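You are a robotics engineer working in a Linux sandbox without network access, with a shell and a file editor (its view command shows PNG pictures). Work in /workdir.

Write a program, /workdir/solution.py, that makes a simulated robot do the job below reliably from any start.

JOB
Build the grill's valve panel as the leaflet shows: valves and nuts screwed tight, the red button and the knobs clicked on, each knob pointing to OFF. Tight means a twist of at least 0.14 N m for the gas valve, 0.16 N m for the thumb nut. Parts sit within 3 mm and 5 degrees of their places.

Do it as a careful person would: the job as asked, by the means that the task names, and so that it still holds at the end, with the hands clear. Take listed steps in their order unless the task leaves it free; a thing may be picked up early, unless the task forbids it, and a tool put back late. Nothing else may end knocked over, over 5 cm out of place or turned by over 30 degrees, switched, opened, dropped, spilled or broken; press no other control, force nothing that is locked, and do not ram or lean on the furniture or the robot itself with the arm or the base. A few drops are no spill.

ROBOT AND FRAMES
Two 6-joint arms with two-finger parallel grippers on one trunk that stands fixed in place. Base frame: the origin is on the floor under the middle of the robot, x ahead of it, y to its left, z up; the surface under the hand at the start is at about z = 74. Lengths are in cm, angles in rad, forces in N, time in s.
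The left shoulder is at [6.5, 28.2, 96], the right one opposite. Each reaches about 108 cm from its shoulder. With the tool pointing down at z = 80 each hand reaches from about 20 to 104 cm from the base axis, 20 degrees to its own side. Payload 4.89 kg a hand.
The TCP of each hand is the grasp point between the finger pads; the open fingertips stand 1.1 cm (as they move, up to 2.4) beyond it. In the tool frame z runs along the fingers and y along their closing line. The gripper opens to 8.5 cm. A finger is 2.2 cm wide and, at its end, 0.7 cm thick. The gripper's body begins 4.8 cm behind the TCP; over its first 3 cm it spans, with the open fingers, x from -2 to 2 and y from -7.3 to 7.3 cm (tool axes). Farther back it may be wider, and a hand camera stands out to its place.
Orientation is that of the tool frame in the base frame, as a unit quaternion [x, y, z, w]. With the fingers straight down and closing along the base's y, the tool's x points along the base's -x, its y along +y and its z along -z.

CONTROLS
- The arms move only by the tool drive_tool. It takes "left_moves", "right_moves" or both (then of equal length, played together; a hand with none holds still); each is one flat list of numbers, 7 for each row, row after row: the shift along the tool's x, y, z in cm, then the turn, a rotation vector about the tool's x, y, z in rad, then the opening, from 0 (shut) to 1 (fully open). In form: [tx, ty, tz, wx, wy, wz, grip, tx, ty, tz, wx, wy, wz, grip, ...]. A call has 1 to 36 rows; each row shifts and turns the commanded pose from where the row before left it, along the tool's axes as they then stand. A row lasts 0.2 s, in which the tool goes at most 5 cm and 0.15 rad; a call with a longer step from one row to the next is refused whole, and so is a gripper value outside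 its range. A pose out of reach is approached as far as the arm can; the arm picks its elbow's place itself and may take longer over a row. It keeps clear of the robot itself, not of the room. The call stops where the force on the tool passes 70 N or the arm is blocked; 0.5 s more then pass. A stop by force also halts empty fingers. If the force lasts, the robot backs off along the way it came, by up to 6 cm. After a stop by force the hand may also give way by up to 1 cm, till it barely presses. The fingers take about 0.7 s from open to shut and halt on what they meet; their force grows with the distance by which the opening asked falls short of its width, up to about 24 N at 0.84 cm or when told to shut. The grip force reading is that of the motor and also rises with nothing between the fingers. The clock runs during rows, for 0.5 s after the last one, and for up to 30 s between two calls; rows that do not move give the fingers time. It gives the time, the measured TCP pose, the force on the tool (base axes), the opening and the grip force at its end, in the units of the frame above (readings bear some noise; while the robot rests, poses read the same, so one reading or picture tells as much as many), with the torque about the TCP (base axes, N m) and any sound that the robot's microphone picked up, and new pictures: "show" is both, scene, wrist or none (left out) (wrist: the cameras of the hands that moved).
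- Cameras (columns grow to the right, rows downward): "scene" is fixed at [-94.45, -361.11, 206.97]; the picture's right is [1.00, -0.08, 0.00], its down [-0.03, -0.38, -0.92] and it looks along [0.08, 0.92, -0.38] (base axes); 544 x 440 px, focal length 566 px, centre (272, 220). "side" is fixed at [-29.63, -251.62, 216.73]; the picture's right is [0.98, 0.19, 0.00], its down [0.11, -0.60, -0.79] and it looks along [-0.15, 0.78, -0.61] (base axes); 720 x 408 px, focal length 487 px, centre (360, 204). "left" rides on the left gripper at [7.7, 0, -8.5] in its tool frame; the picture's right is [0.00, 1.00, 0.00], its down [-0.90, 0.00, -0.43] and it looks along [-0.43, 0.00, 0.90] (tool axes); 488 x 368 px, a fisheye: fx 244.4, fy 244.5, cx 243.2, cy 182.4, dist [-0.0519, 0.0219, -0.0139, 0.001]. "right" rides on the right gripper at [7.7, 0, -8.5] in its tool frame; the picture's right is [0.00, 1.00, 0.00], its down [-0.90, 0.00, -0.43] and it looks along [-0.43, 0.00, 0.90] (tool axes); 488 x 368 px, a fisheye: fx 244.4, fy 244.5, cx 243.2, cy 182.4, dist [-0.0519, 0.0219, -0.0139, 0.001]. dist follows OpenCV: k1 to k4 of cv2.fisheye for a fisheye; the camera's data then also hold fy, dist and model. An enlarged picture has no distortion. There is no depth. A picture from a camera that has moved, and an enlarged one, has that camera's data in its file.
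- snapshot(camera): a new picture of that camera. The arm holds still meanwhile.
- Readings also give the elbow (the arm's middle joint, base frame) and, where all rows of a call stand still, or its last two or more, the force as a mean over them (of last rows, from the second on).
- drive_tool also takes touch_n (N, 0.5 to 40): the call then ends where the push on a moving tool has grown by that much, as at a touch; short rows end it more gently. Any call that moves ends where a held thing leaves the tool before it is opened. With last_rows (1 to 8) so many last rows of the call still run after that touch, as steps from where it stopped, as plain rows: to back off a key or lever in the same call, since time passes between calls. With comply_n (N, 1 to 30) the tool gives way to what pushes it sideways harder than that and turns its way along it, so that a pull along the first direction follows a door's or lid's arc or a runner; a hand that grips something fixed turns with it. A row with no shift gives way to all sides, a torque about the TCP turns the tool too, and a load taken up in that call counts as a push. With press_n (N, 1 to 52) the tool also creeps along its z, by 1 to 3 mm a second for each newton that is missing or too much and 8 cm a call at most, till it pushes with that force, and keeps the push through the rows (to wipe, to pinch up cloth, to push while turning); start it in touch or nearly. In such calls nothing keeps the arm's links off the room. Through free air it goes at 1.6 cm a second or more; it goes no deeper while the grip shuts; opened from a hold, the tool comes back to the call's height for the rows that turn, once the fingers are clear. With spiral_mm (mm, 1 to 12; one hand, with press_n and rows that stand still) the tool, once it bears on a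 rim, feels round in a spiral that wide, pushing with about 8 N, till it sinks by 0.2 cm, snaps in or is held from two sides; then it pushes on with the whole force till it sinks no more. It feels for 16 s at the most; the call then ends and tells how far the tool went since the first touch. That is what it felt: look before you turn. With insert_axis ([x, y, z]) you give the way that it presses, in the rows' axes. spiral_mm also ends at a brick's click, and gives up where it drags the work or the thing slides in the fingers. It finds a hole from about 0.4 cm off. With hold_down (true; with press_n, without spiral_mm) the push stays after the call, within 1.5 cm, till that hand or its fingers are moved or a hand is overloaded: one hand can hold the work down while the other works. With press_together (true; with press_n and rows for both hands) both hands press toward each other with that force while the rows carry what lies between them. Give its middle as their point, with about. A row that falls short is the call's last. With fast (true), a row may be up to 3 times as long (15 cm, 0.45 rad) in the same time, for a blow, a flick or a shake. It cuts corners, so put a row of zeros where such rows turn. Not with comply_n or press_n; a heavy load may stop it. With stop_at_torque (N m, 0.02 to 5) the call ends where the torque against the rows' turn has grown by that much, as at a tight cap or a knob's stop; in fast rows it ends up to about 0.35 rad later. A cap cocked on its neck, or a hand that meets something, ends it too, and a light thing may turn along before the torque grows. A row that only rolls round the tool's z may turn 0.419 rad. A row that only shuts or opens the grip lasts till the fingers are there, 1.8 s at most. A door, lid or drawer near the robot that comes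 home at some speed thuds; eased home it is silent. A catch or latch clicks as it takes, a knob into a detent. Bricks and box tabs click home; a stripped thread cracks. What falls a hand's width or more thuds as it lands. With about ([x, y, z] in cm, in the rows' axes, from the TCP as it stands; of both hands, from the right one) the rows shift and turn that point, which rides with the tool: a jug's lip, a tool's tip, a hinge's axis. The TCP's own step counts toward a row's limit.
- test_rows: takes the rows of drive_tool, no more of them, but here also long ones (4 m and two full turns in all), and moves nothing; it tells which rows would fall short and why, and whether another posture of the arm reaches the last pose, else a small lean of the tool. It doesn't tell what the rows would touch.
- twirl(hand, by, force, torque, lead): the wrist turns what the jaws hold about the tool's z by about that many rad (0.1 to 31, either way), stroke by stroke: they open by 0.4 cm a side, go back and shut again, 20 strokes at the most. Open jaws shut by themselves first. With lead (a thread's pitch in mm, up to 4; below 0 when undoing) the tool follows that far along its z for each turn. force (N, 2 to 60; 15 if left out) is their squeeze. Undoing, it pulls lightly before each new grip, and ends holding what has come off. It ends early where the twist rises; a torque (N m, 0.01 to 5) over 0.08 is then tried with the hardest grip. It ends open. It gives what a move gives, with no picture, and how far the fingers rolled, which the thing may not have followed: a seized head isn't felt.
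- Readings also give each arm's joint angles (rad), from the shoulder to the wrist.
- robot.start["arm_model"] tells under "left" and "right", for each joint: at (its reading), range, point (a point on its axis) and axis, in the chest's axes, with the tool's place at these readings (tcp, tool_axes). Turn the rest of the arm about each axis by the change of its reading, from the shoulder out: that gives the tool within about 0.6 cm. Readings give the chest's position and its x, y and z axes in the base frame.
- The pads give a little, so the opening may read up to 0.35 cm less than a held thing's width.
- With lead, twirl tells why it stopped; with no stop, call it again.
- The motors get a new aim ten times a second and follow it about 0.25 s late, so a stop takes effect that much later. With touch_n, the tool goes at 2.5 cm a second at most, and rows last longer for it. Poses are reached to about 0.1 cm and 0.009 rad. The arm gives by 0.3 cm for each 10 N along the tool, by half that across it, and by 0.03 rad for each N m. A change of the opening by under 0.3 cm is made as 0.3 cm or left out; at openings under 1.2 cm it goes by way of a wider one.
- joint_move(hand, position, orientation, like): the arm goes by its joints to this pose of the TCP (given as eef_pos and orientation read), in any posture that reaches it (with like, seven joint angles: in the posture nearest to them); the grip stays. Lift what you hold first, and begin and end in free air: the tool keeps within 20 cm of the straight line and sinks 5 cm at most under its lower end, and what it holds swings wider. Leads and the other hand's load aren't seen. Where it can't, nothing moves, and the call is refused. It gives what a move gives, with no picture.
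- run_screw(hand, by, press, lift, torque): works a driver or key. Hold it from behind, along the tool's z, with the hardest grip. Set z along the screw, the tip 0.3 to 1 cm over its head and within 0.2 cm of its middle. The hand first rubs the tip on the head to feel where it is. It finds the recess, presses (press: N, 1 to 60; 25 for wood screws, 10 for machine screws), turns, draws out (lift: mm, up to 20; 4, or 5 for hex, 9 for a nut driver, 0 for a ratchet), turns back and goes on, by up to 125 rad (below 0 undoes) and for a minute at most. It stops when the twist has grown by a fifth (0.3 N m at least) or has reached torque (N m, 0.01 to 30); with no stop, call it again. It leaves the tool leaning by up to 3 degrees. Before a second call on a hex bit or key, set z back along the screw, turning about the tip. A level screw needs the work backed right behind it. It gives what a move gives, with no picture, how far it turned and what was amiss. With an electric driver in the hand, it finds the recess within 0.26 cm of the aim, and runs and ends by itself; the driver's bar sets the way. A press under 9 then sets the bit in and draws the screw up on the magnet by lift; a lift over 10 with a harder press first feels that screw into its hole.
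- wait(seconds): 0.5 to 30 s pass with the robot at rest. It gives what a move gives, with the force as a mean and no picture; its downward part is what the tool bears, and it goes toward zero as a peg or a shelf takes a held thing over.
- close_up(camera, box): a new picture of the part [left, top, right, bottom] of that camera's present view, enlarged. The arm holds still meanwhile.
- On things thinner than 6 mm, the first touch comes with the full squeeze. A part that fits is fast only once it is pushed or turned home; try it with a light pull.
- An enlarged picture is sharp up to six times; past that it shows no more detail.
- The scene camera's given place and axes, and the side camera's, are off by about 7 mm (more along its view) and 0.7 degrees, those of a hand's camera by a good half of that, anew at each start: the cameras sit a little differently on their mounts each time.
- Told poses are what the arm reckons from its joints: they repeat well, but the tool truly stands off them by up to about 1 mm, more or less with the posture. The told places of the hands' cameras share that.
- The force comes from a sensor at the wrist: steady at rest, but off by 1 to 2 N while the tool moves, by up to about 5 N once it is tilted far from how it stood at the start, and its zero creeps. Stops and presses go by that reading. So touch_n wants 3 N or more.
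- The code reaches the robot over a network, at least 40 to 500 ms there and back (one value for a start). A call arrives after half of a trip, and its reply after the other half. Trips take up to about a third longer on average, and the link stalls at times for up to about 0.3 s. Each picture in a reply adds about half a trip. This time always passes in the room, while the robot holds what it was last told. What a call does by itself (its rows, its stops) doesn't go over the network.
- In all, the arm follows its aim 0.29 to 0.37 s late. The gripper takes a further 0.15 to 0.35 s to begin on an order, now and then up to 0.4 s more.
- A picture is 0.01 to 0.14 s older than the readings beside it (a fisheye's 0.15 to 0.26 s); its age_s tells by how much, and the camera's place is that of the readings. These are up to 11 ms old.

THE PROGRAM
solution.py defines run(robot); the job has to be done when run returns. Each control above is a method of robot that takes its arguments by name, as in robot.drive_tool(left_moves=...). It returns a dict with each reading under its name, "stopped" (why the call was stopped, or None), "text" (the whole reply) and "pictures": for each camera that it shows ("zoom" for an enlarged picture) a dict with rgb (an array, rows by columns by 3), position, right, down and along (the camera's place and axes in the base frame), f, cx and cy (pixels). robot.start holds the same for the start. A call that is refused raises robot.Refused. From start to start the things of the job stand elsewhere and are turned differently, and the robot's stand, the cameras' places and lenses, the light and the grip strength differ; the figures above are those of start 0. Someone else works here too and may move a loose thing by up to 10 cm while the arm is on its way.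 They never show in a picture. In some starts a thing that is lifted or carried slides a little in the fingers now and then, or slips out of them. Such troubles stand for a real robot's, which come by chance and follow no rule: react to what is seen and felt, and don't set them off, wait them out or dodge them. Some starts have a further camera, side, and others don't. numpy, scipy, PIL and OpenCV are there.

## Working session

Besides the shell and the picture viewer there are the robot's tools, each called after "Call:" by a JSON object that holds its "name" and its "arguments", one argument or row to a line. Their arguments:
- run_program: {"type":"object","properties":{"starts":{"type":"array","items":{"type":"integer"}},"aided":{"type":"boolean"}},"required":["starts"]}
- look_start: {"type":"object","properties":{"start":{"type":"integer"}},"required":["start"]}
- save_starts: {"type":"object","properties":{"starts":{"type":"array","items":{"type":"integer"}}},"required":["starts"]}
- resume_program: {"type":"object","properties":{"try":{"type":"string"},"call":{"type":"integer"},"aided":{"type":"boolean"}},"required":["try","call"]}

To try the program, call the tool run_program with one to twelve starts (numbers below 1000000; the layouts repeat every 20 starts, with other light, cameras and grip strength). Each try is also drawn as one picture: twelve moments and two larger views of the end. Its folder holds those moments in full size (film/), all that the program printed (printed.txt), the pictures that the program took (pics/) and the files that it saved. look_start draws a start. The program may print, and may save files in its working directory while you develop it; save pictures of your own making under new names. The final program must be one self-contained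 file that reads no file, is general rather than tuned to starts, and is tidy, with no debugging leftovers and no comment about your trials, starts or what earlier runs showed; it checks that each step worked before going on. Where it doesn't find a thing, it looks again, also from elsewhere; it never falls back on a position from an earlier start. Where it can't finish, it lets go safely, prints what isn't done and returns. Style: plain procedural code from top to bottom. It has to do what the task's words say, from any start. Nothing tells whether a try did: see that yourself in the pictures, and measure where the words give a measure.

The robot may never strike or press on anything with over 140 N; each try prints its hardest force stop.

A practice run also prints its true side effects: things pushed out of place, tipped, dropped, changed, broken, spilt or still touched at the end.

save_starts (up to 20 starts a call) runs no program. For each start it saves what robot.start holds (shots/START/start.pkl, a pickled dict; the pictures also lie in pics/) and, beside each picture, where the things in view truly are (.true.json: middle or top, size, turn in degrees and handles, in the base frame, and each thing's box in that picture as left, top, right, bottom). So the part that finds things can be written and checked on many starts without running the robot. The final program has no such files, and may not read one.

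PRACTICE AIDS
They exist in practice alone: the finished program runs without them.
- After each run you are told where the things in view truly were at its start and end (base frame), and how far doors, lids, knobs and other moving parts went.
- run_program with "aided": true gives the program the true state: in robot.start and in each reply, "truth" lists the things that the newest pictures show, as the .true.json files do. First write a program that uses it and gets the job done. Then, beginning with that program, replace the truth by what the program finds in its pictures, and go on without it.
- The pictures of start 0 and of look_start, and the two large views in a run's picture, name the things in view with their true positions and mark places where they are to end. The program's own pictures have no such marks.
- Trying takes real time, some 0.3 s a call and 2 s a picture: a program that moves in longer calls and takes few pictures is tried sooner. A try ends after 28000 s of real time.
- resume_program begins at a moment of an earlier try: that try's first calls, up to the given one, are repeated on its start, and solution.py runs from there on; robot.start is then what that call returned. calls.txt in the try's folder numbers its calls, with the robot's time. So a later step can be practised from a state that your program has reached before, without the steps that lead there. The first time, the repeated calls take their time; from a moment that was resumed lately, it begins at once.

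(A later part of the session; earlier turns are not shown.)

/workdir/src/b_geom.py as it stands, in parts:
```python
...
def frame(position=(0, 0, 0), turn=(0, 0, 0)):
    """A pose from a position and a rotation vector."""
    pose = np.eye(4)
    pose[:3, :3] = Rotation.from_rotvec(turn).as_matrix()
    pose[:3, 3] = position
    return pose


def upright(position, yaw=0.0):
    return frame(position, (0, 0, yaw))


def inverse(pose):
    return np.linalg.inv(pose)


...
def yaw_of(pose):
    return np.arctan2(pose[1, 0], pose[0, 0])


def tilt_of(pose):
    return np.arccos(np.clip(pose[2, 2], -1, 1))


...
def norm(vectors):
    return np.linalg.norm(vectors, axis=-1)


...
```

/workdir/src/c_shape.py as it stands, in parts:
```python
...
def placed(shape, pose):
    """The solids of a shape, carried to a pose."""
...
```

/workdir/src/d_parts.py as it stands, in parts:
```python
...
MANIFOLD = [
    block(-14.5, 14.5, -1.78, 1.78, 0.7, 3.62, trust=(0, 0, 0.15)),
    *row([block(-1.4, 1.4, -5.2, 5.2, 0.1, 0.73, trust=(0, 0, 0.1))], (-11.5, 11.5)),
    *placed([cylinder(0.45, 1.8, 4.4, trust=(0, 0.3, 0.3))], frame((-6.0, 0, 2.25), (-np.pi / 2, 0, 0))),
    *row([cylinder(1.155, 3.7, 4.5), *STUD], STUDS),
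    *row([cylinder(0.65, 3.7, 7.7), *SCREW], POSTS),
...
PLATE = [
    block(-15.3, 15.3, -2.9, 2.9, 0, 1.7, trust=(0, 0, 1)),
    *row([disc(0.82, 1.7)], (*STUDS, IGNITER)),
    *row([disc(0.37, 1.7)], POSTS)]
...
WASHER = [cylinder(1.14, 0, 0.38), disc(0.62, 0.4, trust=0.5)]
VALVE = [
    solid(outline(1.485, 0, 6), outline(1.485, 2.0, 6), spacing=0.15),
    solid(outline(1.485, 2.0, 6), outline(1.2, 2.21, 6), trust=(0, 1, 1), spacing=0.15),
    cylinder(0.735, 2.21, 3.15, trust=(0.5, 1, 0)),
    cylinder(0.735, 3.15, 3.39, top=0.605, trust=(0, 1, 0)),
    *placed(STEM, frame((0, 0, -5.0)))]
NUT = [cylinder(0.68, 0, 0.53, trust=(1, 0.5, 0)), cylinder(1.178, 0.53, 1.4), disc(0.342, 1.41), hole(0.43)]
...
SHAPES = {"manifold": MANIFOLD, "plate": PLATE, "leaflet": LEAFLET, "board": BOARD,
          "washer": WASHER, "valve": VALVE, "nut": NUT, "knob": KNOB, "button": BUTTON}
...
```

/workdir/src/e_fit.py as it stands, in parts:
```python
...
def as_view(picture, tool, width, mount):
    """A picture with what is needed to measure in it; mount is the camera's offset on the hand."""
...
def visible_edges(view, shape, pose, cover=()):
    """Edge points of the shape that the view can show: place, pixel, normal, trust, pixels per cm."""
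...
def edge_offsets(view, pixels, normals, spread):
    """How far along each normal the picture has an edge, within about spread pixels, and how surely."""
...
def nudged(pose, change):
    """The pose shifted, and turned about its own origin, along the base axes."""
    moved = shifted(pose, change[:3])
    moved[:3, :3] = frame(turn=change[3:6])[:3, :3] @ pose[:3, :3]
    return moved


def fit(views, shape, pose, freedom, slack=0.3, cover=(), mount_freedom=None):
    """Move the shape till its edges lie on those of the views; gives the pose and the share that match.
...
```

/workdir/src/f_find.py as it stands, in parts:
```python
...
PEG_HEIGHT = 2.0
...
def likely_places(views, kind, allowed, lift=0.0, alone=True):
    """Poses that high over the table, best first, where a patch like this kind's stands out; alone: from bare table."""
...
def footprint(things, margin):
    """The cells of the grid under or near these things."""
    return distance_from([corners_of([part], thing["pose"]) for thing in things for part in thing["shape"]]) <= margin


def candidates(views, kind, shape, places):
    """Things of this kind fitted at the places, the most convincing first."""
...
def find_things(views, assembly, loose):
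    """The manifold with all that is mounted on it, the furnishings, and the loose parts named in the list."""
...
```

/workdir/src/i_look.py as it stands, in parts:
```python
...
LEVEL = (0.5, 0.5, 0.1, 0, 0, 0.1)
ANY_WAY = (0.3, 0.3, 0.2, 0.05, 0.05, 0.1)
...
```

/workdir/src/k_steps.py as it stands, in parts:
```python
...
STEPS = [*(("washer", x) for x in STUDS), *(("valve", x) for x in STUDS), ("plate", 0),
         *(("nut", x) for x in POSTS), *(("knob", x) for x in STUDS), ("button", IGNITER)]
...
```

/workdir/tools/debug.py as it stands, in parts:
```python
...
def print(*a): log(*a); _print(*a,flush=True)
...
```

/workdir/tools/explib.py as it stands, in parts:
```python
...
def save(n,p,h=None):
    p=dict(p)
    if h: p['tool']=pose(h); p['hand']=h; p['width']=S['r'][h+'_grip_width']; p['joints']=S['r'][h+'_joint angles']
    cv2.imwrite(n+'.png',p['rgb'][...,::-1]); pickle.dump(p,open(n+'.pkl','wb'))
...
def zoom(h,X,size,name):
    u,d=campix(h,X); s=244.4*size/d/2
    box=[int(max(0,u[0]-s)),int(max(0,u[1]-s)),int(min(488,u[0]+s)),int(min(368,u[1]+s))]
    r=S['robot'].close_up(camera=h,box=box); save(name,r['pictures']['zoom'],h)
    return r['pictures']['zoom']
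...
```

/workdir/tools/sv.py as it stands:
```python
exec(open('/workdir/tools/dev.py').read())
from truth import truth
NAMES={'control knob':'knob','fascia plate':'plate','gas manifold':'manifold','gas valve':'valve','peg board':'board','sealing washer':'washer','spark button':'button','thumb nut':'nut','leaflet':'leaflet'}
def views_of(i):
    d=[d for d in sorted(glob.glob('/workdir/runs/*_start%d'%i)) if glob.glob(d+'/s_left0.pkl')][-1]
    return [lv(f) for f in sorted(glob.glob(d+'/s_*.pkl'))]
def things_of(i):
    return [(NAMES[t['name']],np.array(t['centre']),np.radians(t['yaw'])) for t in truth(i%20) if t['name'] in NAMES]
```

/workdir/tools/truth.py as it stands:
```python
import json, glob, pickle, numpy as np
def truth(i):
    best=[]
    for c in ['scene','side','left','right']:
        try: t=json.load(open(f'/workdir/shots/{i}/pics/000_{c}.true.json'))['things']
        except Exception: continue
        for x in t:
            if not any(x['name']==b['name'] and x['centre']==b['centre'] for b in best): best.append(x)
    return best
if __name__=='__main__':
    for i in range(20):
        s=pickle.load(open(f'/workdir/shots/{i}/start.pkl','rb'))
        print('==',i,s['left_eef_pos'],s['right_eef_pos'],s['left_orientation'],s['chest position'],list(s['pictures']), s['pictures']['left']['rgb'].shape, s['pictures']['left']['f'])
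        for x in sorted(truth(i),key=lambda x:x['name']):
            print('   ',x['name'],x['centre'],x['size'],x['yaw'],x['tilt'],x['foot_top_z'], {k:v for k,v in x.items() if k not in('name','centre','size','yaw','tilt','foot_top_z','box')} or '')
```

View /tmp/incA.png

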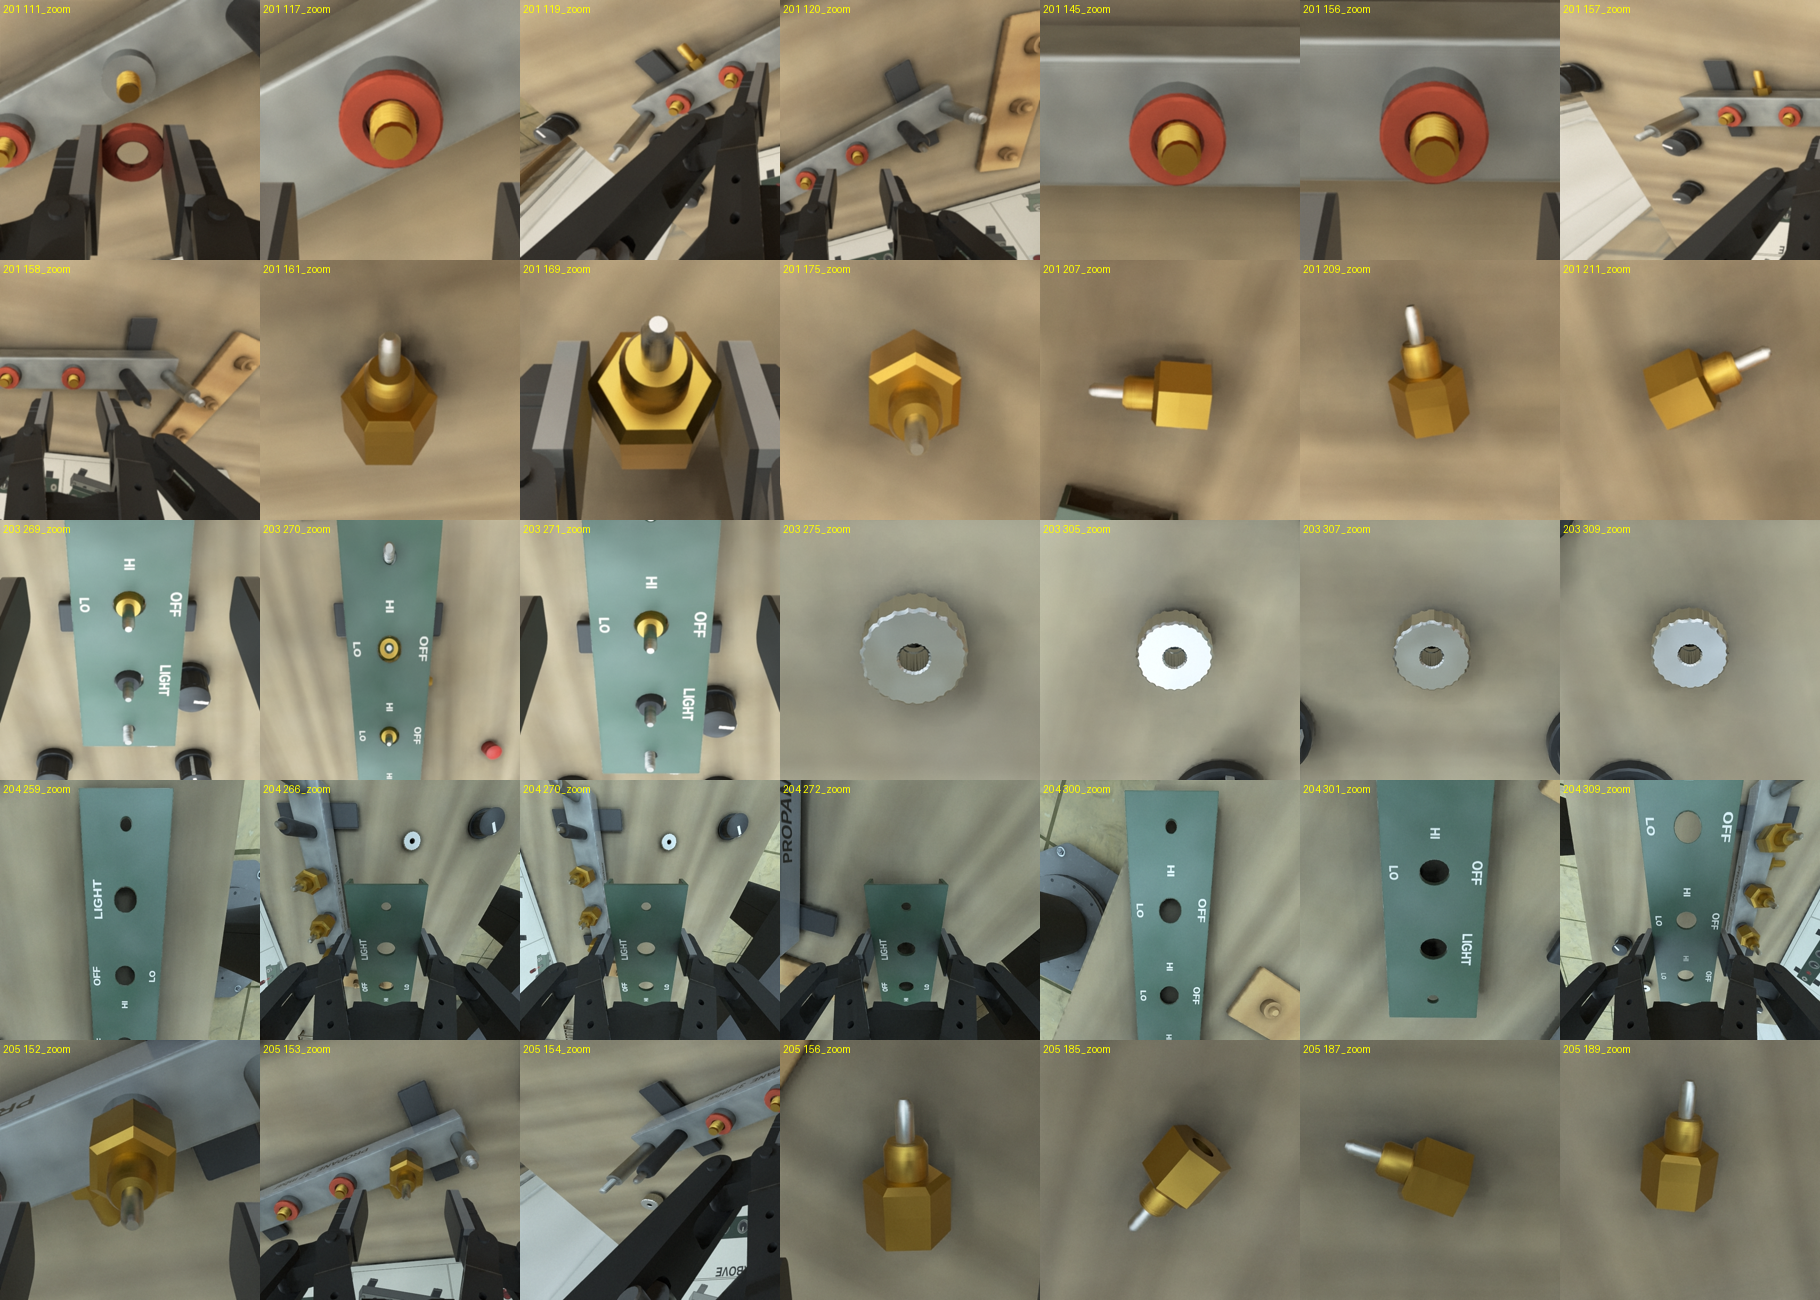

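View /tmp/incB.png

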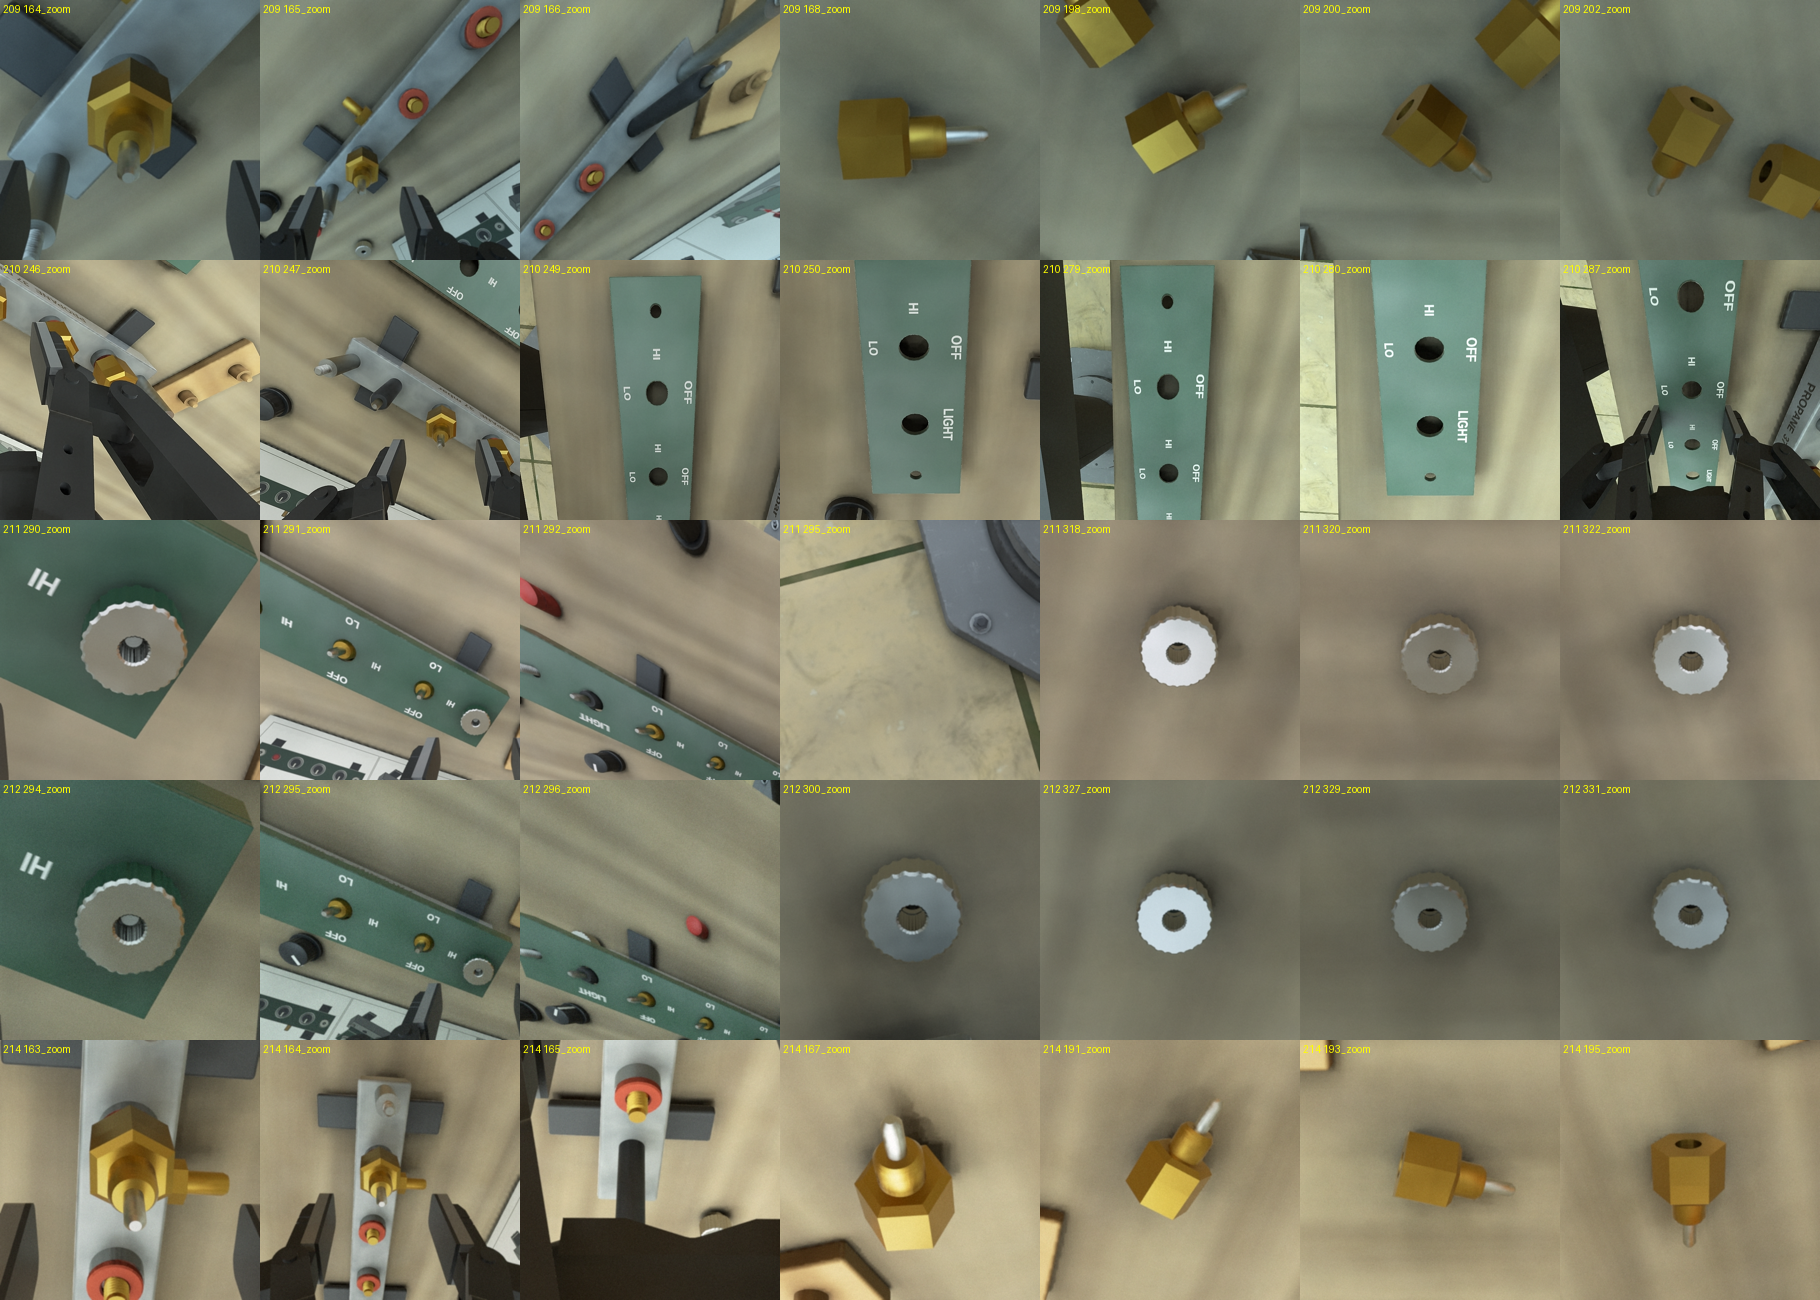

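```bash
cd /workdir && ls tools; echo; cat /tmp/sv.py; echo ----; cat /tmp/v1.py | head -50; echo ----; cat runs/038_start211/pics/004_left.json; echo; cat runs/038_start211/pics/295_zoom.json; echo; cat tools/mk.sh
```

```text
debug.py
dev.py
dims.py
explib.py
layouts.py
mk.sh
mont.py
resume.py
sift_cal.py
slip.py
stats.py
sv.py
truth.py

exec(open('/tmp/v1.py').read().split("if __name__")[0])
def surveys(d):
    """list of (views, state) for each survey followed by a state"""
    fs=sorted(glob.glob(d+'/p*.pkl'),key=lambda f:int(f.split('/p')[-1][:-4])); out=[]; cur=[]
    for f in fs:
        v=pickle.load(open(f,'rb'))
        if v['dist'] is not None: cur.append(f)
        else: cur=[]
        if len(cur)==8: out.append(cur); cur=[]
    return out
def triples(d,xy):
    fs=sorted(glob.glob(d+'/p*.pkl'),key=lambda f:int(f.split('/p')[-1][:-4])); out=[]; cur=[]
    for f in fs:
        v=pickle.load(open(f,'rb'))
        if v['dist'] is None and norm(v['tool'][:2,3]-xy)<2: cur.append(f)
        else:
            if len(cur)>=2: out.append(cur)
            cur=[]
    return out
def exam(b,views,kind,place):
    shape=SHAPES[kind]; cover, found = manifold_solids(b), []
    for slack in (0.7, 0.25):
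        for tilt in TILTS[kind]:
            freedom = LOOSELY if 0 < tilt < 1.2 else (0.5, 0.5, 0.2, 0, 0, 0.25)
            pose, match = best_fit(views, shape, resting_poses(kind, place, tilt), freedom, slack, cover)
            afloat = abs(corners_of(shape, pose)[:, 2].min() - place[2, 3])
            found.append((match - 0.2 * min(afloat, 0.6) - (0.08 if 0 < tilt < 1.2 else 0), match, pose))
        _, match, pose = max(found, key=lambda entry: entry[0])
        place = upright((*middle_of(shape, pose)[:2], place[2, 3]))
    return pose,match,[round(f[1],2) for f in found]
----
exec(open('/workdir/tools/dev.py').read())
def state(d,k=-1):
    f=sorted(glob.glob(d+'/state_*.pkl'),key=lambda f:int(f.split('_')[-1][:-4]))[k]; return pickle.load(open(f,'rb'))
if __name__=='__main__':
    b=state('runs/021_start14'); ims=[]
    for n in ('p251','p260'):
        v=lv('runs/021_start14/%s.pkl'%n); F=pickle.load(open('runs/021_start14/%s.fits'%n,'rb'))
        ims+=[v['rgb'][::-1,::-1,::-1].copy(),draw(v,[(b['assembly'],F[2][2])],cover=placed(NUT,F[1][2]))]
    for d,n in (('13','p174'),('12','p181'),('7','p071'),('4','p071')):
        ims.append(lv('runs/021_start%s/%s.pkl'%(d,n))['rgb'][::-1,::-1,::-1].copy())
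    sheet(ims,cols=4,size=450)
    for d,k in (('13',-1),('12',-1)):
        b=state('runs/021_start'+d,k); kind=b['todo'][0][0]; t=first(b,kind)
        print([(o['kind'],o['pose'][:2,3].round(1)) for o in b['things']],len(b['clutter']))
        print(plan_hold(b,t,tipped_grips(t))[2],plan_hold(b,t,tipped_grips(t,True))[2])
----
{"position": [55.42, 35.99, 114.36], "right": [0.0007, 1.0, 0.0013], "down": [0.9024, -0.0012, 0.4308], "along": [0.4308, 0.0008, -0.9024], "f": 244.4, "cx": 243.2, "cy": 182.4, "fy": 244.5, "dist": [-0.0519, 0.0219, -0.0139, 0.001], "model": "fisheye", "age_s": 0.188}
{"position": [25.04, -31.31, 95.57], "right": [0.2649, 0.9642, -0.0006], "down": [0.9566, -0.2629, -0.1252], "along": [-0.1208, 0.0326, -0.9922], "f": 1454.0, "cx": 245.0, "cy": 289.7, "age_s": 0.183}
#!/bin/bash
cat /workdir/src/*.py /workdir/tools/debug.py - > /workdir/solution.py
```

```bash
cd /workdir && cat tools/dev.py; cat > /tmp/off.py <<'E'
import sys,glob,json,pickle
sys.path.insert(0,'/workdir')
from PIL import Image
exec(''.join(open(f).read() for f in sorted(glob.glob('/workdir/src/*.py'))))
np.set_printoptions(precision=2,suppress=True,linewidth=170)
CAM=np.eye(4); CAM[:3,:3]=Rotation.from_matrix(np.array([[0,1,0],[-0.9024,0,-0.4308],[-0.4308,0,0.9024]]).T).as_matrix(); CAM[:3,3]=(7.7,0,-8.5)
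def load(f,width=8.5,mount=None):
    j=json.load(open(f[:-4]+'.json')); j['rgb']=np.array(Image.open(f).convert('RGB'))
    told=np.eye(4); told[:3,:3]=np.stack([j['right'],j['down'],j['along']],1); told[:3,3]=j['position']
    return as_view(j,told@inverse(CAM),width,np.zeros(6) if mount is None else mount)
def rundir(s): return glob.glob('/workdir/runs/03[789]_start%d'%s)[0]
def survey_views(s,k=0):
    p=[f for f in sorted(glob.glob(rundir(s)+'/pics/*.png')) if 'zoom' not in f and '/000_' not in f]
    return [load(f) for f in p[8*k:8*k+8]]
E
cat > /tmp/t211.py <<'E'
exec(open('/tmp/off.py').read())
V=survey_views(211)
things=find_things(V,MANIFOLD,[k for k,_ in STEPS])
for t in things: print(t['kind'],t['pose'][:3,3],round(t['match'],2),round(t['score'],2))
rest=[t for t in things if t['kind']!='nut']
pl=likely_places(V,'nut',~footprint(rest,0.6))
print([(p[:2,3],round(s,2)) for p,s in pl])
for t in candidates(V,'nut',NUT,pl): print(t['pose'][:3,3],round(t['match'],2),round(t['score'],2))
ims=[v['rgb'] for v in V]
Image.fromarray(np.vstack([np.hstack(ims[4:6]),np.hstack(ims[6:8])])).save('/tmp/o.png')
E
python /tmp/t211.py
```

```text
import sys,pickle,glob,time; sys.path.insert(0,'/workdir/tools')
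src=''.join(open(f).read() for f in sorted(glob.glob('/workdir/src/*.py')))
exec(compile(src,'solution','exec'))
np.set_printoptions(precision=3,suppress=True,linewidth=150)
def load(f,mount):
    p=pickle.load(open(f,'rb'))
    T=np.eye(4)
    if 'tool' in p: T[:3,3],T[:3,:3]=p['tool']
    v=as_view(p,T,p.get('width',8.5),mount); v['name']=f; return v
def draw(view,items,scale=1,cover=()):
    im=cv2.resize(view['rgb'],None,fx=scale,fy=scale,interpolation=cv2.INTER_CUBIC)[...,::-1].copy()
    for shape,pose in items:
        pts,px,n,tr,sc=visible_edges(view,shape,pose,cover)
        if len(px)==0: continue
        off,sure=edge_offsets(view,px,n,np.maximum(0.02*sc,0.9))
        for p,s in zip(px,sure):
            cv2.circle(im,tuple(np.round(((p+0.5)*scale-0.5)*16).astype(int)),12,(0,255,0) if s>0.4 else (255,0,255),-1,cv2.LINE_AA,4)
    return im[::-1,::-1].copy()
def sheet(ims,out='/workdir/view/a.png',cols=3,size=None):
    if size: ims=[cv2.resize(i,None,fx=size/max(i.shape[:2]),fy=size/max(i.shape[:2]),interpolation=cv2.INTER_AREA) for i in ims]
    H=max(i.shape[0] for i in ims); W=max(i.shape[1] for i in ims)
    L=[np.pad(i,((0,H-i.shape[0]),(0,W-i.shape[1]),(0,0))) for i in ims]
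    while len(L)%cols: L.append(L[0]*0)
    cv2.imwrite(out,np.vstack([np.hstack(L[i:i+cols]) for i in range(0,len(L),cols)]))
def rect(view,O,A,B,na,nb,res,gridon=True):
    """a to the right, b up; grid labelled in cm from O"""
    a,b=np.meshgrid((np.arange(na)-na//2)/res,-(np.arange(nb)-nb//2)/res)
    uv=project(view,np.array(O)+a[...,None]*A+b[...,None]*B).astype(np.float32)
    im=cv2.remap(view['rgb'],uv[...,0],uv[...,1],cv2.INTER_CUBIC)[...,::-1].copy()
    if not gridon: return im
    o=im.copy()
    for k in np.arange(-40,41,0.5 if res>70 else 1):
        x=int(round(na//2+k*res)); y=int(round(nb//2-k*res))
        if 0<=x<na: cv2.line(o,(x,0),(x,nb),(255,255,0)); cv2.putText(im,'%g'%k,(x+2,10),0,0.35,(255,0,255))
        if 0<=y<nb: cv2.line(o,(0,y),(na,y),(255,255,0)); cv2.putText(im,'%g'%k,(2,y-2),0,0.35,(255,0,255))
    return cv2.addWeighted(im,0.7,o,0.3,0)
def pose_str(T): return '%s yaw %.2f tilt %.2f'%(T[:3,3],np.degrees(yaw_of(T)),np.degrees(tilt_of(T)))
def lv(f,mount=None):
    v=pickle.load(open(f,'rb')); v['name']=f
    v['tone']=cv2.GaussianBlur(np.sqrt(v["rgb"].astype(np.float32) + 8), (0, 0), 0.9)
    if mount is not None: v['mount']=mount
    return v
manifold [61.33  5.04 73.84] 0.64 0.76
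plate [48.95  6.3  73.67] 0.85 0.87
leaflet [81.43 15.55 73.93] 0.85 0.9
board [65.12 28.21 73.86] 0.8 0.94
washer [70.73 28.74 75.88] 0.72 0.91
washer [65.35 28.03 75.97] 0.7 0.91
washer [59.38 27.64 75.9 ] 0.7 0.89
valve [49.71 40.21 75.21] 0.77 0.91
valve [46.07 27.78 75.13] 0.78 0.75
valve [44.55 17.43 75.2 ] 0.75 0.69
button [ 52.49 -15.95  73.89] 0.77 0.86
knob [ 70.05 -13.75  73.93] 0.83 0.84
knob [ 64.02 -25.52  73.87] 0.84 0.82
knob [41.56 -0.8  73.95] 0.76 0.76
nut [ 73.18 -20.96  73.9 ] 0.76 0.74
nut [ 21.98 -30.    74.01] 0.32 0.58
[(array([ 72.9, -21. ]), np.float32(0.74)), (array([ 22.5, -30. ]), np.float32(0.58)), (array([ 22.8, -12.9]), np.float32(0.53)), (array([ 75. , -41.7]), np.float32(0.48)), (array([ 78. , -11.7]), np.float32(0.44)), (array([36. , 74.7]), np.float32(0.35)), (array([ 24.9, -29.4]), np.float32(0.27)), (array([21. , 16.2]), np.float32(0.27))]
[ 73.18 -20.96  73.9 ] 0.76 0.74
[ 78.15 -11.68  73.97] 0.7 0.44
[ 21.98 -30.    74.01] 0.32 0.58
[ 74.88 -41.38  74.02] 0.37 0.48
[35.69 74.16 73.99] 0.41 0.35
[ 22.67 -12.77  74.06] 0.27 0.53
```

View /tmp/o.png

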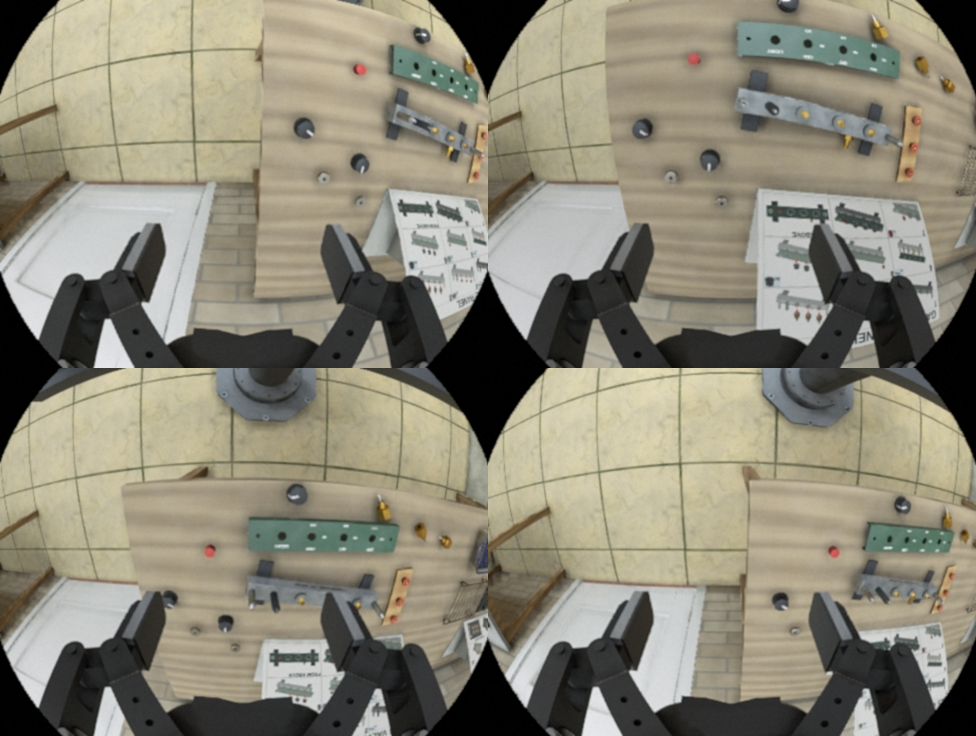

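```bash
cd /workdir && cat > /tmp/tall.py <<'E'
exec(open('/tmp/off.py').read())
from multiprocessing import Pool
def job(s):
    V=survey_views(s)
    things=find_things(V,MANIFOLD,[k for k,_ in STEPS])
    out=[]
    for kind in ("plate","washer","valve","button","knob","nut"):
        order=("manifold","plate", "leaflet", "board", "washer", "valve", "button", "knob", "nut")
        rest=[t for t in things if order.index(t['kind'])<order.index(kind) and (t['kind'],kind)!=('board','washer')]
        pl=likely_places(V,kind,~footprint(rest,0.6),PEG_HEIGHT if kind=='washer' else 0,kind!='washer')
        c=candidates(V,kind,SHAPES[kind],pl); n=[k for k,_ in STEPS].count(kind)
        rank=[sorted([-x['score'] for x in c]).index(-t['score']) for t in c[:n]]
        out.append('%s %s r%d | %s'%(kind[:3],' '.join('%.2f/%.2f'%(t['match'],t['score']) for t in c[:n]),max(rank)-n+1,' '.join('%.2f/%.2f'%(t['match'],t['score']) for t in c[n:n+1])))
    return '%d '%s+' '.join('%s %.2f'%(t['kind'][:3],t['match']) for t in things if t['kind'] in('manifold','leaflet','board'))+'\n    '+';  '.join(out)
with Pool(4) as p:
    for r in p.map(job,range(200,220)): print(r)
E
nproc; OMP_NUM_THREADS=1 python /tmp/tall.py
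```

```text
2
200 man 0.50 lea 0.66 boa 0.64
    pla 0.60/0.80 r0 | 0.39/0.34;  was 0.62/0.77 0.60/0.73 0.60/0.65 r0 | 0.62/0.37;  val 0.66/0.53 0.62/0.54 0.66/0.48 r0 | ;  but 0.82/0.93 r0 | ;  kno 0.85/0.85 0.85/0.83 0.85/0.79 r0 | 0.53/0.43;  nut 0.85/0.87 0.64/0.76 r0 | 0.45/0.49
201 man 0.56 lea 0.59 boa 0.83
    pla 0.82/0.86 r0 | 0.39/0.37;  was 0.73/0.87 0.71/0.88 0.68/0.88 r0 | ;  val 0.76/0.93 0.73/0.93 0.71/0.92 r0 | ;  but 0.81/0.83 r0 | ;  kno 0.83/0.76 0.83/0.74 0.84/0.71 r0 | 0.38/0.44;  nut 0.88/0.92 0.85/0.91 r0 | 0.56/0.31
202 man 0.61 lea 0.59 boa 0.83
    pla 0.74/0.89 r0 | 0.41/0.37;  was 0.77/0.92 0.74/0.94 0.74/0.91 r0 | ;  val 0.75/0.95 0.75/0.92 0.76/0.85 r0 | ;  but 0.81/0.90 r0 | ;  kno 0.83/0.81 0.83/0.80 0.85/0.77 r0 | 0.47/0.66;  nut 0.85/0.95 0.85/0.91 r0 | 0.43/0.49
203 man 0.68 lea 0.69 boa 0.84
    pla 0.85/0.85 r0 | 0.36/0.36;  was 0.73/0.92 0.73/0.91 0.66/0.91 r0 | ;  val 0.76/0.94 0.73/0.91 0.79/0.64 r0 | ;  but 0.61/0.79 r0 | ;  kno 0.85/0.85 0.87/0.83 0.85/0.83 r0 | 0.43/0.47;  nut 0.87/0.86 0.86/0.85 r0 | 0.38/0.62
204 man 0.69 lea 0.77 boa 0.81
    pla 0.78/0.88 r0 | 0.40/0.37;  was 0.69/0.84 0.65/0.85 0.63/0.87 r0 | ;  val 0.76/0.92 0.73/0.87 0.79/0.65 r0 | ;  but 0.81/0.90 r0 | ;  kno 0.85/0.85 0.85/0.79 0.84/0.77 r0 | 0.47/0.50;  nut 0.88/0.95 0.87/0.94 r0 | 0.60/0.41
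205 man 0.55 lea 0.79 boa 0.77
    pla 0.61/0.84 r0 | 0.43/0.35;  was 0.66/0.83 0.65/0.74 0.60/0.73 r0 | ;  val 0.73/0.86 0.61/0.87 0.62/0.84 r0 | ;  but 0.78/0.79 r0 | ;  kno 0.83/0.80 0.81/0.76 0.83/0.73 r0 | 0.44/0.42;  nut 0.83/0.91 0.80/0.72 r0 | 0.39/0.50
206 man 0.73 lea 0.71 boa 0.84
    pla 0.64/0.86 r0 | 0.41/0.37;  was 0.81/0.92 0.74/0.93 0.77/0.88 r0 | ;  val 0.78/0.96 0.78/0.71 0.80/0.63 r0 | ;  but 0.81/0.85 r0 | ;  kno 0.85/0.85 0.83/0.83 0.83/0.80 r0 | 0.41/0.30;  nut 0.86/0.94 0.83/0.79 r0 | 0.33/0.51
207 man 0.70 lea 0.69 boa 0.83
    pla 0.82/0.88 r0 | 0.45/0.39;  was 0.73/0.84 0.70/0.84 0.67/0.85 r0 | ;  val 0.78/0.92 0.76/0.92 0.78/0.89 r0 | ;  but 0.83/0.89 r0 | ;  kno 0.84/0.75 0.71/0.79 0.71/0.75 r0 | 0.43/0.33;  nut 0.90/0.95 0.88/0.90 r0 | 0.40/0.52
208 man 0.72 lea 0.83 boa 0.85
    pla 0.80/0.90 r0 | 0.41/0.38;  was 0.80/0.92 0.80/0.91 0.75/0.93 r0 | ;  val 0.77/0.95 0.74/0.94 0.74/0.93 r0 | ;  but 0.80/0.90 r0 | ;  kno 0.85/0.83 0.84/0.82 0.84/0.82 r0 | 0.44/0.33;  nut 0.88/0.95 0.87/0.93 r0 | 0.46/0.43
209 man 0.68 lea 0.75 boa 0.83
    pla 0.78/0.90 r0 | 0.41/0.38;  was 0.76/0.93 0.72/0.90 0.65/0.92 r0 | ;  val 0.75/0.94 0.75/0.93 0.75/0.92 r0 | ;  but 0.81/0.92 r0 | ;  kno 0.84/0.80 0.83/0.78 0.82/0.79 r0 | 0.47/0.65;  nut 0.85/0.95 0.83/0.88 r0 | 0.52/0.48
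210 man 0.69 lea 0.70 boa 0.84
    pla 0.85/0.88 r0 | 0.43/0.37;  was 0.80/0.93 0.78/0.92 0.78/0.91 r0 | ;  val 0.78/0.93 0.81/0.76 0.80/0.63 r0 | ;  but 0.80/0.89 r0 | ;  kno 0.85/0.85 0.85/0.80 0.83/0.81 r0 | 0.41/0.36;  nut 0.88/0.91 0.86/0.88 r0 | 0.41/0.53
211 man 0.64 lea 0.85 boa 0.80
    pla 0.85/0.87 r0 | 0.50/0.37;  was 0.72/0.91 0.70/0.91 0.70/0.89 r0 | ;  val 0.77/0.91 0.78/0.75 0.75/0.69 r0 | ;  but 0.77/0.86 r0 | ;  kno 0.83/0.84 0.84/0.82 0.76/0.76 r0 | 0.41/0.45;  nut 0.76/0.74 0.70/0.44 r3 | 0.32/0.58
212 man 0.56 lea 0.70 boa 0.78
    pla 0.80/0.85 r0 | 0.45/0.36;  was 0.67/0.89 0.64/0.85 0.58/0.91 r0 | ;  val 0.75/0.86 0.69/0.92 0.73/0.88 r0 | ;  but 0.65/0.82 r0 | ;  kno 0.73/0.85 0.77/0.74 0.80/0.69 r0 | 0.38/0.44;  nut 0.85/0.91 0.78/0.87 r0 | 0.44/0.45
213 man 0.60 lea 0.81 boa 0.85
    pla 0.77/0.89 r0 | 0.43/0.38;  was 0.85/0.91 0.83/0.93 0.82/0.92 r0 | ;  val 0.83/0.86 0.78/0.91 0.78/0.68 r0 | ;  but 0.78/0.89 r0 | ;  kno 0.81/0.84 0.80/0.81 0.79/0.76 r0 | 0.41/0.41;  nut 0.83/0.91 0.82/0.91 r0 | 0.39/0.49
214 man 0.52 lea 0.65 boa 0.83
    pla 0.58/0.83 r0 | 0.39/0.36;  was 0.71/0.83 0.70/0.84 0.59/0.78 r0 | ;  val 0.77/0.90 0.74/0.89 0.73/0.86 r0 | ;  but 0.79/0.85 r0 | ;  kno 0.85/0.79 0.84/0.81 0.83/0.77 r0 | 0.62/0.32;  nut 0.86/0.95 0.82/0.81 r0 | 0.54/0.43
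215 man 0.70 lea 0.81 boa 0.80
    pla 0.80/0.88 r0 | 0.39/0.38;  was 0.66/0.85 0.67/0.83 0.65/0.82 r0 | ;  val 0.77/0.89 0.77/0.85 0.69/0.90 r0 | ;  but 0.80/0.92 r0 | ;  kno 0.82/0.86 0.82/0.83 0.83/0.77 r0 | 0.74/0.37;  nut 0.86/0.97 0.86/0.90 r0 | 0.62/0.47
216 man 0.53 lea 0.64 boa 0.79
    pla 0.86/0.83 r0 | 0.43/0.36;  was 0.70/0.86 0.68/0.85 0.53/0.84 r0 | ;  val 0.75/0.86 0.75/0.80 0.62/0.72 r0 | ;  but 0.83/0.89 r0 | ;  kno 0.85/0.82 0.83/0.80 0.84/0.77 r0 | 0.65/0.33;  nut 0.78/0.93 0.69/0.81 r0 | 0.43/0.41
217 man 0.53 lea 0.68 boa 0.85
    pla 0.51/0.80 r0 | 0.42/0.33;  was 0.82/0.91 0.82/0.88 0.78/0.87 r0 | ;  val 0.79/0.93 0.77/0.84 0.78/0.78 r0 | ;  but 0.81/0.93 r0 | ;  kno 0.82/0.80 0.82/0.77 0.81/0.74 r0 | 0.43/0.42;  nut 0.87/0.93 0.87/0.92 r0 | 0.44/0.51
218 man 0.67 lea 0.81 boa 0.75
    pla 0.80/0.90 r0 | 0.42/0.37;  was 0.80/0.90 0.75/0.89 0.67/0.90 r0 | ;  val 0.81/0.90 0.80/0.90 0.79/0.90 r0 | ;  but 0.75/0.91 r0 | ;  kno 0.83/0.85 0.82/0.84 0.78/0.82 r0 | 0.71/0.37;  nut 0.78/0.88 0.74/0.88 r0 | 0.60/0.40
219 man 0.64 lea 0.78 boa 0.75
    pla 0.84/0.87 r0 | 0.44/0.37;  was 0.78/0.92 0.78/0.91 0.73/0.92 r0 | ;  val 0.79/0.92 0.76/0.90 0.74/0.82 r0 | ;  but 0.81/0.87 r0 | ;  kno 0.83/0.78 0.81/0.76 0.80/0.74 r0 | 0.71/0.37;  nut 0.81/0.91 0.71/0.80 r0 | 0.53/0.40
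```

```bash
cd /workdir && cat > /tmp/t214.py <<'E'
exec(open('/tmp/off.py').read())
V=survey_views(214)
things=find_things(V,MANIFOLD,[k for k,_ in STEPS])
z=load(rundir(214)+'/pics/167_zoom.png',5.97)
print(z['tool'][:3,3])
for t in things:
    if t['kind']=='valve':
        print(t['pose'][:3,3],np.degrees(tilt_of(t['pose'])),t['pose'][:3,2],round(t['match'],2),round(t['score'],2))
        if norm((t['pose']-z['tool'])[:2,3])<9:
            for sl in (0.5,0.8):
                p,m=fit([z],VALVE,t['pose'],LEVEL,sl); print('  fit',sl,p[:3,3],p[:3,2],m)
            for roll in (0.26,0.52,0.78):
                p,m=fit([z],VALVE,t['pose']@upright((0,0,0),roll),LEVEL,0.5); print('  roll',roll,p[:3,3],p[:3,2],m)
            for d in (-0.2,-0.1,0.1,0.2):
                p,m=fit([z],VALVE,nudged(t['pose'],(0,0,0,0,0,d)),LEVEL,0.5); print('  yaw',d,p[:3,3],p[:3,2],m)
E
python /tmp/t214.py
```

```text
[63.3  22.39 83.16]
[59.29 31.15 75.59] 89.99999999999999 [-0.01  1.    0.  ] 0.77 0.9
[60.19 16.9  75.3 ] 89.99999999999999 [0.35 0.94 0.  ] 0.74 0.89
  fit 0.5 [59.98 16.77 75.25] [0.47 0.88 0.  ] 0.25730460496584096
  fit 0.8 [60.49 16.61 75.26] [0.46 0.89 0.  ] 0.2827070193830706
  roll 0.26 [60.03 16.84 75.27] [0.48 0.88 0.  ] 0.24327783135177605
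  roll 0.52 [60.23 16.74 75.3 ] [0.43 0.9  0.  ] 0.2728517419327216
  roll 0.78 [60.17 16.76 75.31] [0.44 0.9  0.  ] 0.2554621291302951
  yaw -0.2 [60.32 16.91 75.25] [0.57 0.82 0.  ] 0.3003272207697151
  yaw -0.1 [60.1  17.01 75.33] [0.58 0.81 0.  ] 0.3041761610095531
  yaw 0.1 [60.09 16.72 75.33] [0.32 0.95 0.  ] 0.23079568602493314
  yaw 0.2 [60.16 16.69 75.33] [0.18 0.98 0.  ] 0.19290012276108795
[42.38 23.47 75.31] 89.99999999999999 [-0.7  -0.72  0.  ] 0.73 0.86
```

```bash
cd /workdir && cat >> /tmp/off.py <<'E'
def zooms(s): return [f for f in sorted(glob.glob(rundir(s)+'/pics/*zoom.png'))]
def calibrated(s):
    V=survey_views(s); M={'right':np.zeros(6),'left':np.zeros(6)}
    for v in V[:4]: v['mount']=M['left']
    for v in V[4:]: v['mount']=M['right']
    plate=[t for t in find_things(V,MANIFOLD,[k for k,_ in STEPS]) if t['kind']=='plate'][0]; pose=plate['pose']
    for side,fs in (('right',zooms(s)[:8]),('left',zooms(s)[8:16])):
        pose,m=fit([load(f,8.5,M[side]) for f in fs],PLATE,pose,(1,1,.15,0,0,.1),0.7,mount_freedom=(.4,.4,.4,.01,.01,.01))
    return V,M,find_things(V,MANIFOLD,[k for k,_ in STEPS])
def draw(view,items,cover=()):
    im=view['rgb'].copy()
    for shape,pose in items:
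        pts,px,n,tr,sc=visible_edges(view,shape,pose,cover)
        if len(px)==0: continue
        off,sure=edge_offsets(view,px,n,np.maximum(0.02*sc,0.9))
        for p,q in zip(px,sure): cv2.circle(im,tuple(np.round(p*16).astype(int)),20,(0,255,0) if q>0.4 else (255,0,255),-1,cv2.LINE_AA,4)
    return cv2.resize(im,(450,450))
E
cat > /tmp/t214.py <<'E'
exec(open('/tmp/off.py').read())
V,M,things=calibrated(214); print(M)
z=load(rundir(214)+'/pics/167_zoom.png',5.97,M['left']); ims=[]
for t in things:
    if t['kind']=='valve' and norm((t['pose']-z['tool'])[:2,3])<9:
        print(t['pose'][:3,3],t['pose'][:3,2],t['match']); ims.append(draw(z,[(VALVE,t['pose'])]))
        p,m=fit([z],VALVE,t['pose'],LEVEL,0.5); print('  fit',p[:3,3],p[:3,2],m); ims.append(draw(z,[(VALVE,p)]))
V,M,things=calibrated(201); man=things[0]; print(man['pose'][:3,3],np.degrees(yaw_of(man['pose'])))
print([f[-12:] for f in zooms(201)[16:32]])
z=[load(rundir(201)+'/pics/%d_zoom.png'%n,3.4,M['left']) for n in (117,119,120)]
seat=man['pose']@upright((-2.4,0,4.53))
p,m=fit(z[:1],WASHER,seat,ANY_WAY,0.5); print('washer',p[:3,3],np.degrees(tilt_of(p)),m,seat[:3,3]); ims.append(draw(z[0],[(WASHER,p)]))
shape=MANIFOLD+placed(WASHER,frame((-8.8,0,4.53))); about=frame((-2.4,0,0))
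for turn in np.arange(-3,2)*0.045:
    q,m=fit(z[1:],shape,man['pose']@about@upright((0,0,0),turn)@inverse(about),LEVEL,0.35,placed(WASHER,p)); print(turn,q[:3,3],np.degrees(yaw_of(q)),m,(inverse(q@upright((-2.4,0,4.53)))@p)[:3,3])
Image.fromarray(np.hstack(ims)).save('/tmp/o.png')
E
python /tmp/t214.py
```

```text
{'right': array([-0.29, -0.22, -0.47, -0.  ,  0.  , -0.  ]), 'left': array([-0.57,  0.14,  0.47, -0.01, -0.  , -0.  ])}
[59.82 30.38 75.36] [0.01 1.   0.  ] 0.7783863547814196
  fit [59.82 30.38 75.36] [0.01 1.   0.  ] 0.0
[60.73 16.15 75.17] [0.36 0.93 0.  ] 0.7346839380904379
  fit [60.79 16.25 75.27] [0.33 0.94 0.  ] 0.43727336507162823
[55.29 -1.78 73.98] 98.66966843382502
['060_zoom.png', '067_zoom.png', '078_zoom.png', '079_zoom.png', '080_zoom.png', '083_zoom.png', '091_zoom.png', '099_zoom.png', '100_zoom.png', '101_zoom.png', '104_zoom.png', '111_zoom.png', '117_zoom.png', '119_zoom.png', '120_zoom.png', '145_zoom.png']
washer [55.66 -4.16 78.51] 0.0 0.0 [55.66 -4.16 78.51]
-0.135 [55.66 -1.74 73.91] 91.997700672067 0.3022509665284043 [-0.01  0.09  0.07]
-0.09 [55.22 -1.74 74.08] 94.13683553152906 0.2998785129017021 [-0.04 -0.26 -0.1 ]
-0.045 [55.37 -1.62 74.04] 98.50546117915194 0.7159572273527435 [-0.15  0.1  -0.06]
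0.0 [55.37 -1.62 74.04] 98.50570705645899 0.7135698032966055 [-0.15  0.1  -0.06]
0.045 [55.37 -1.64 74.01] 98.59625532005457 0.6918730473901833 [-0.13  0.09 -0.03]
```

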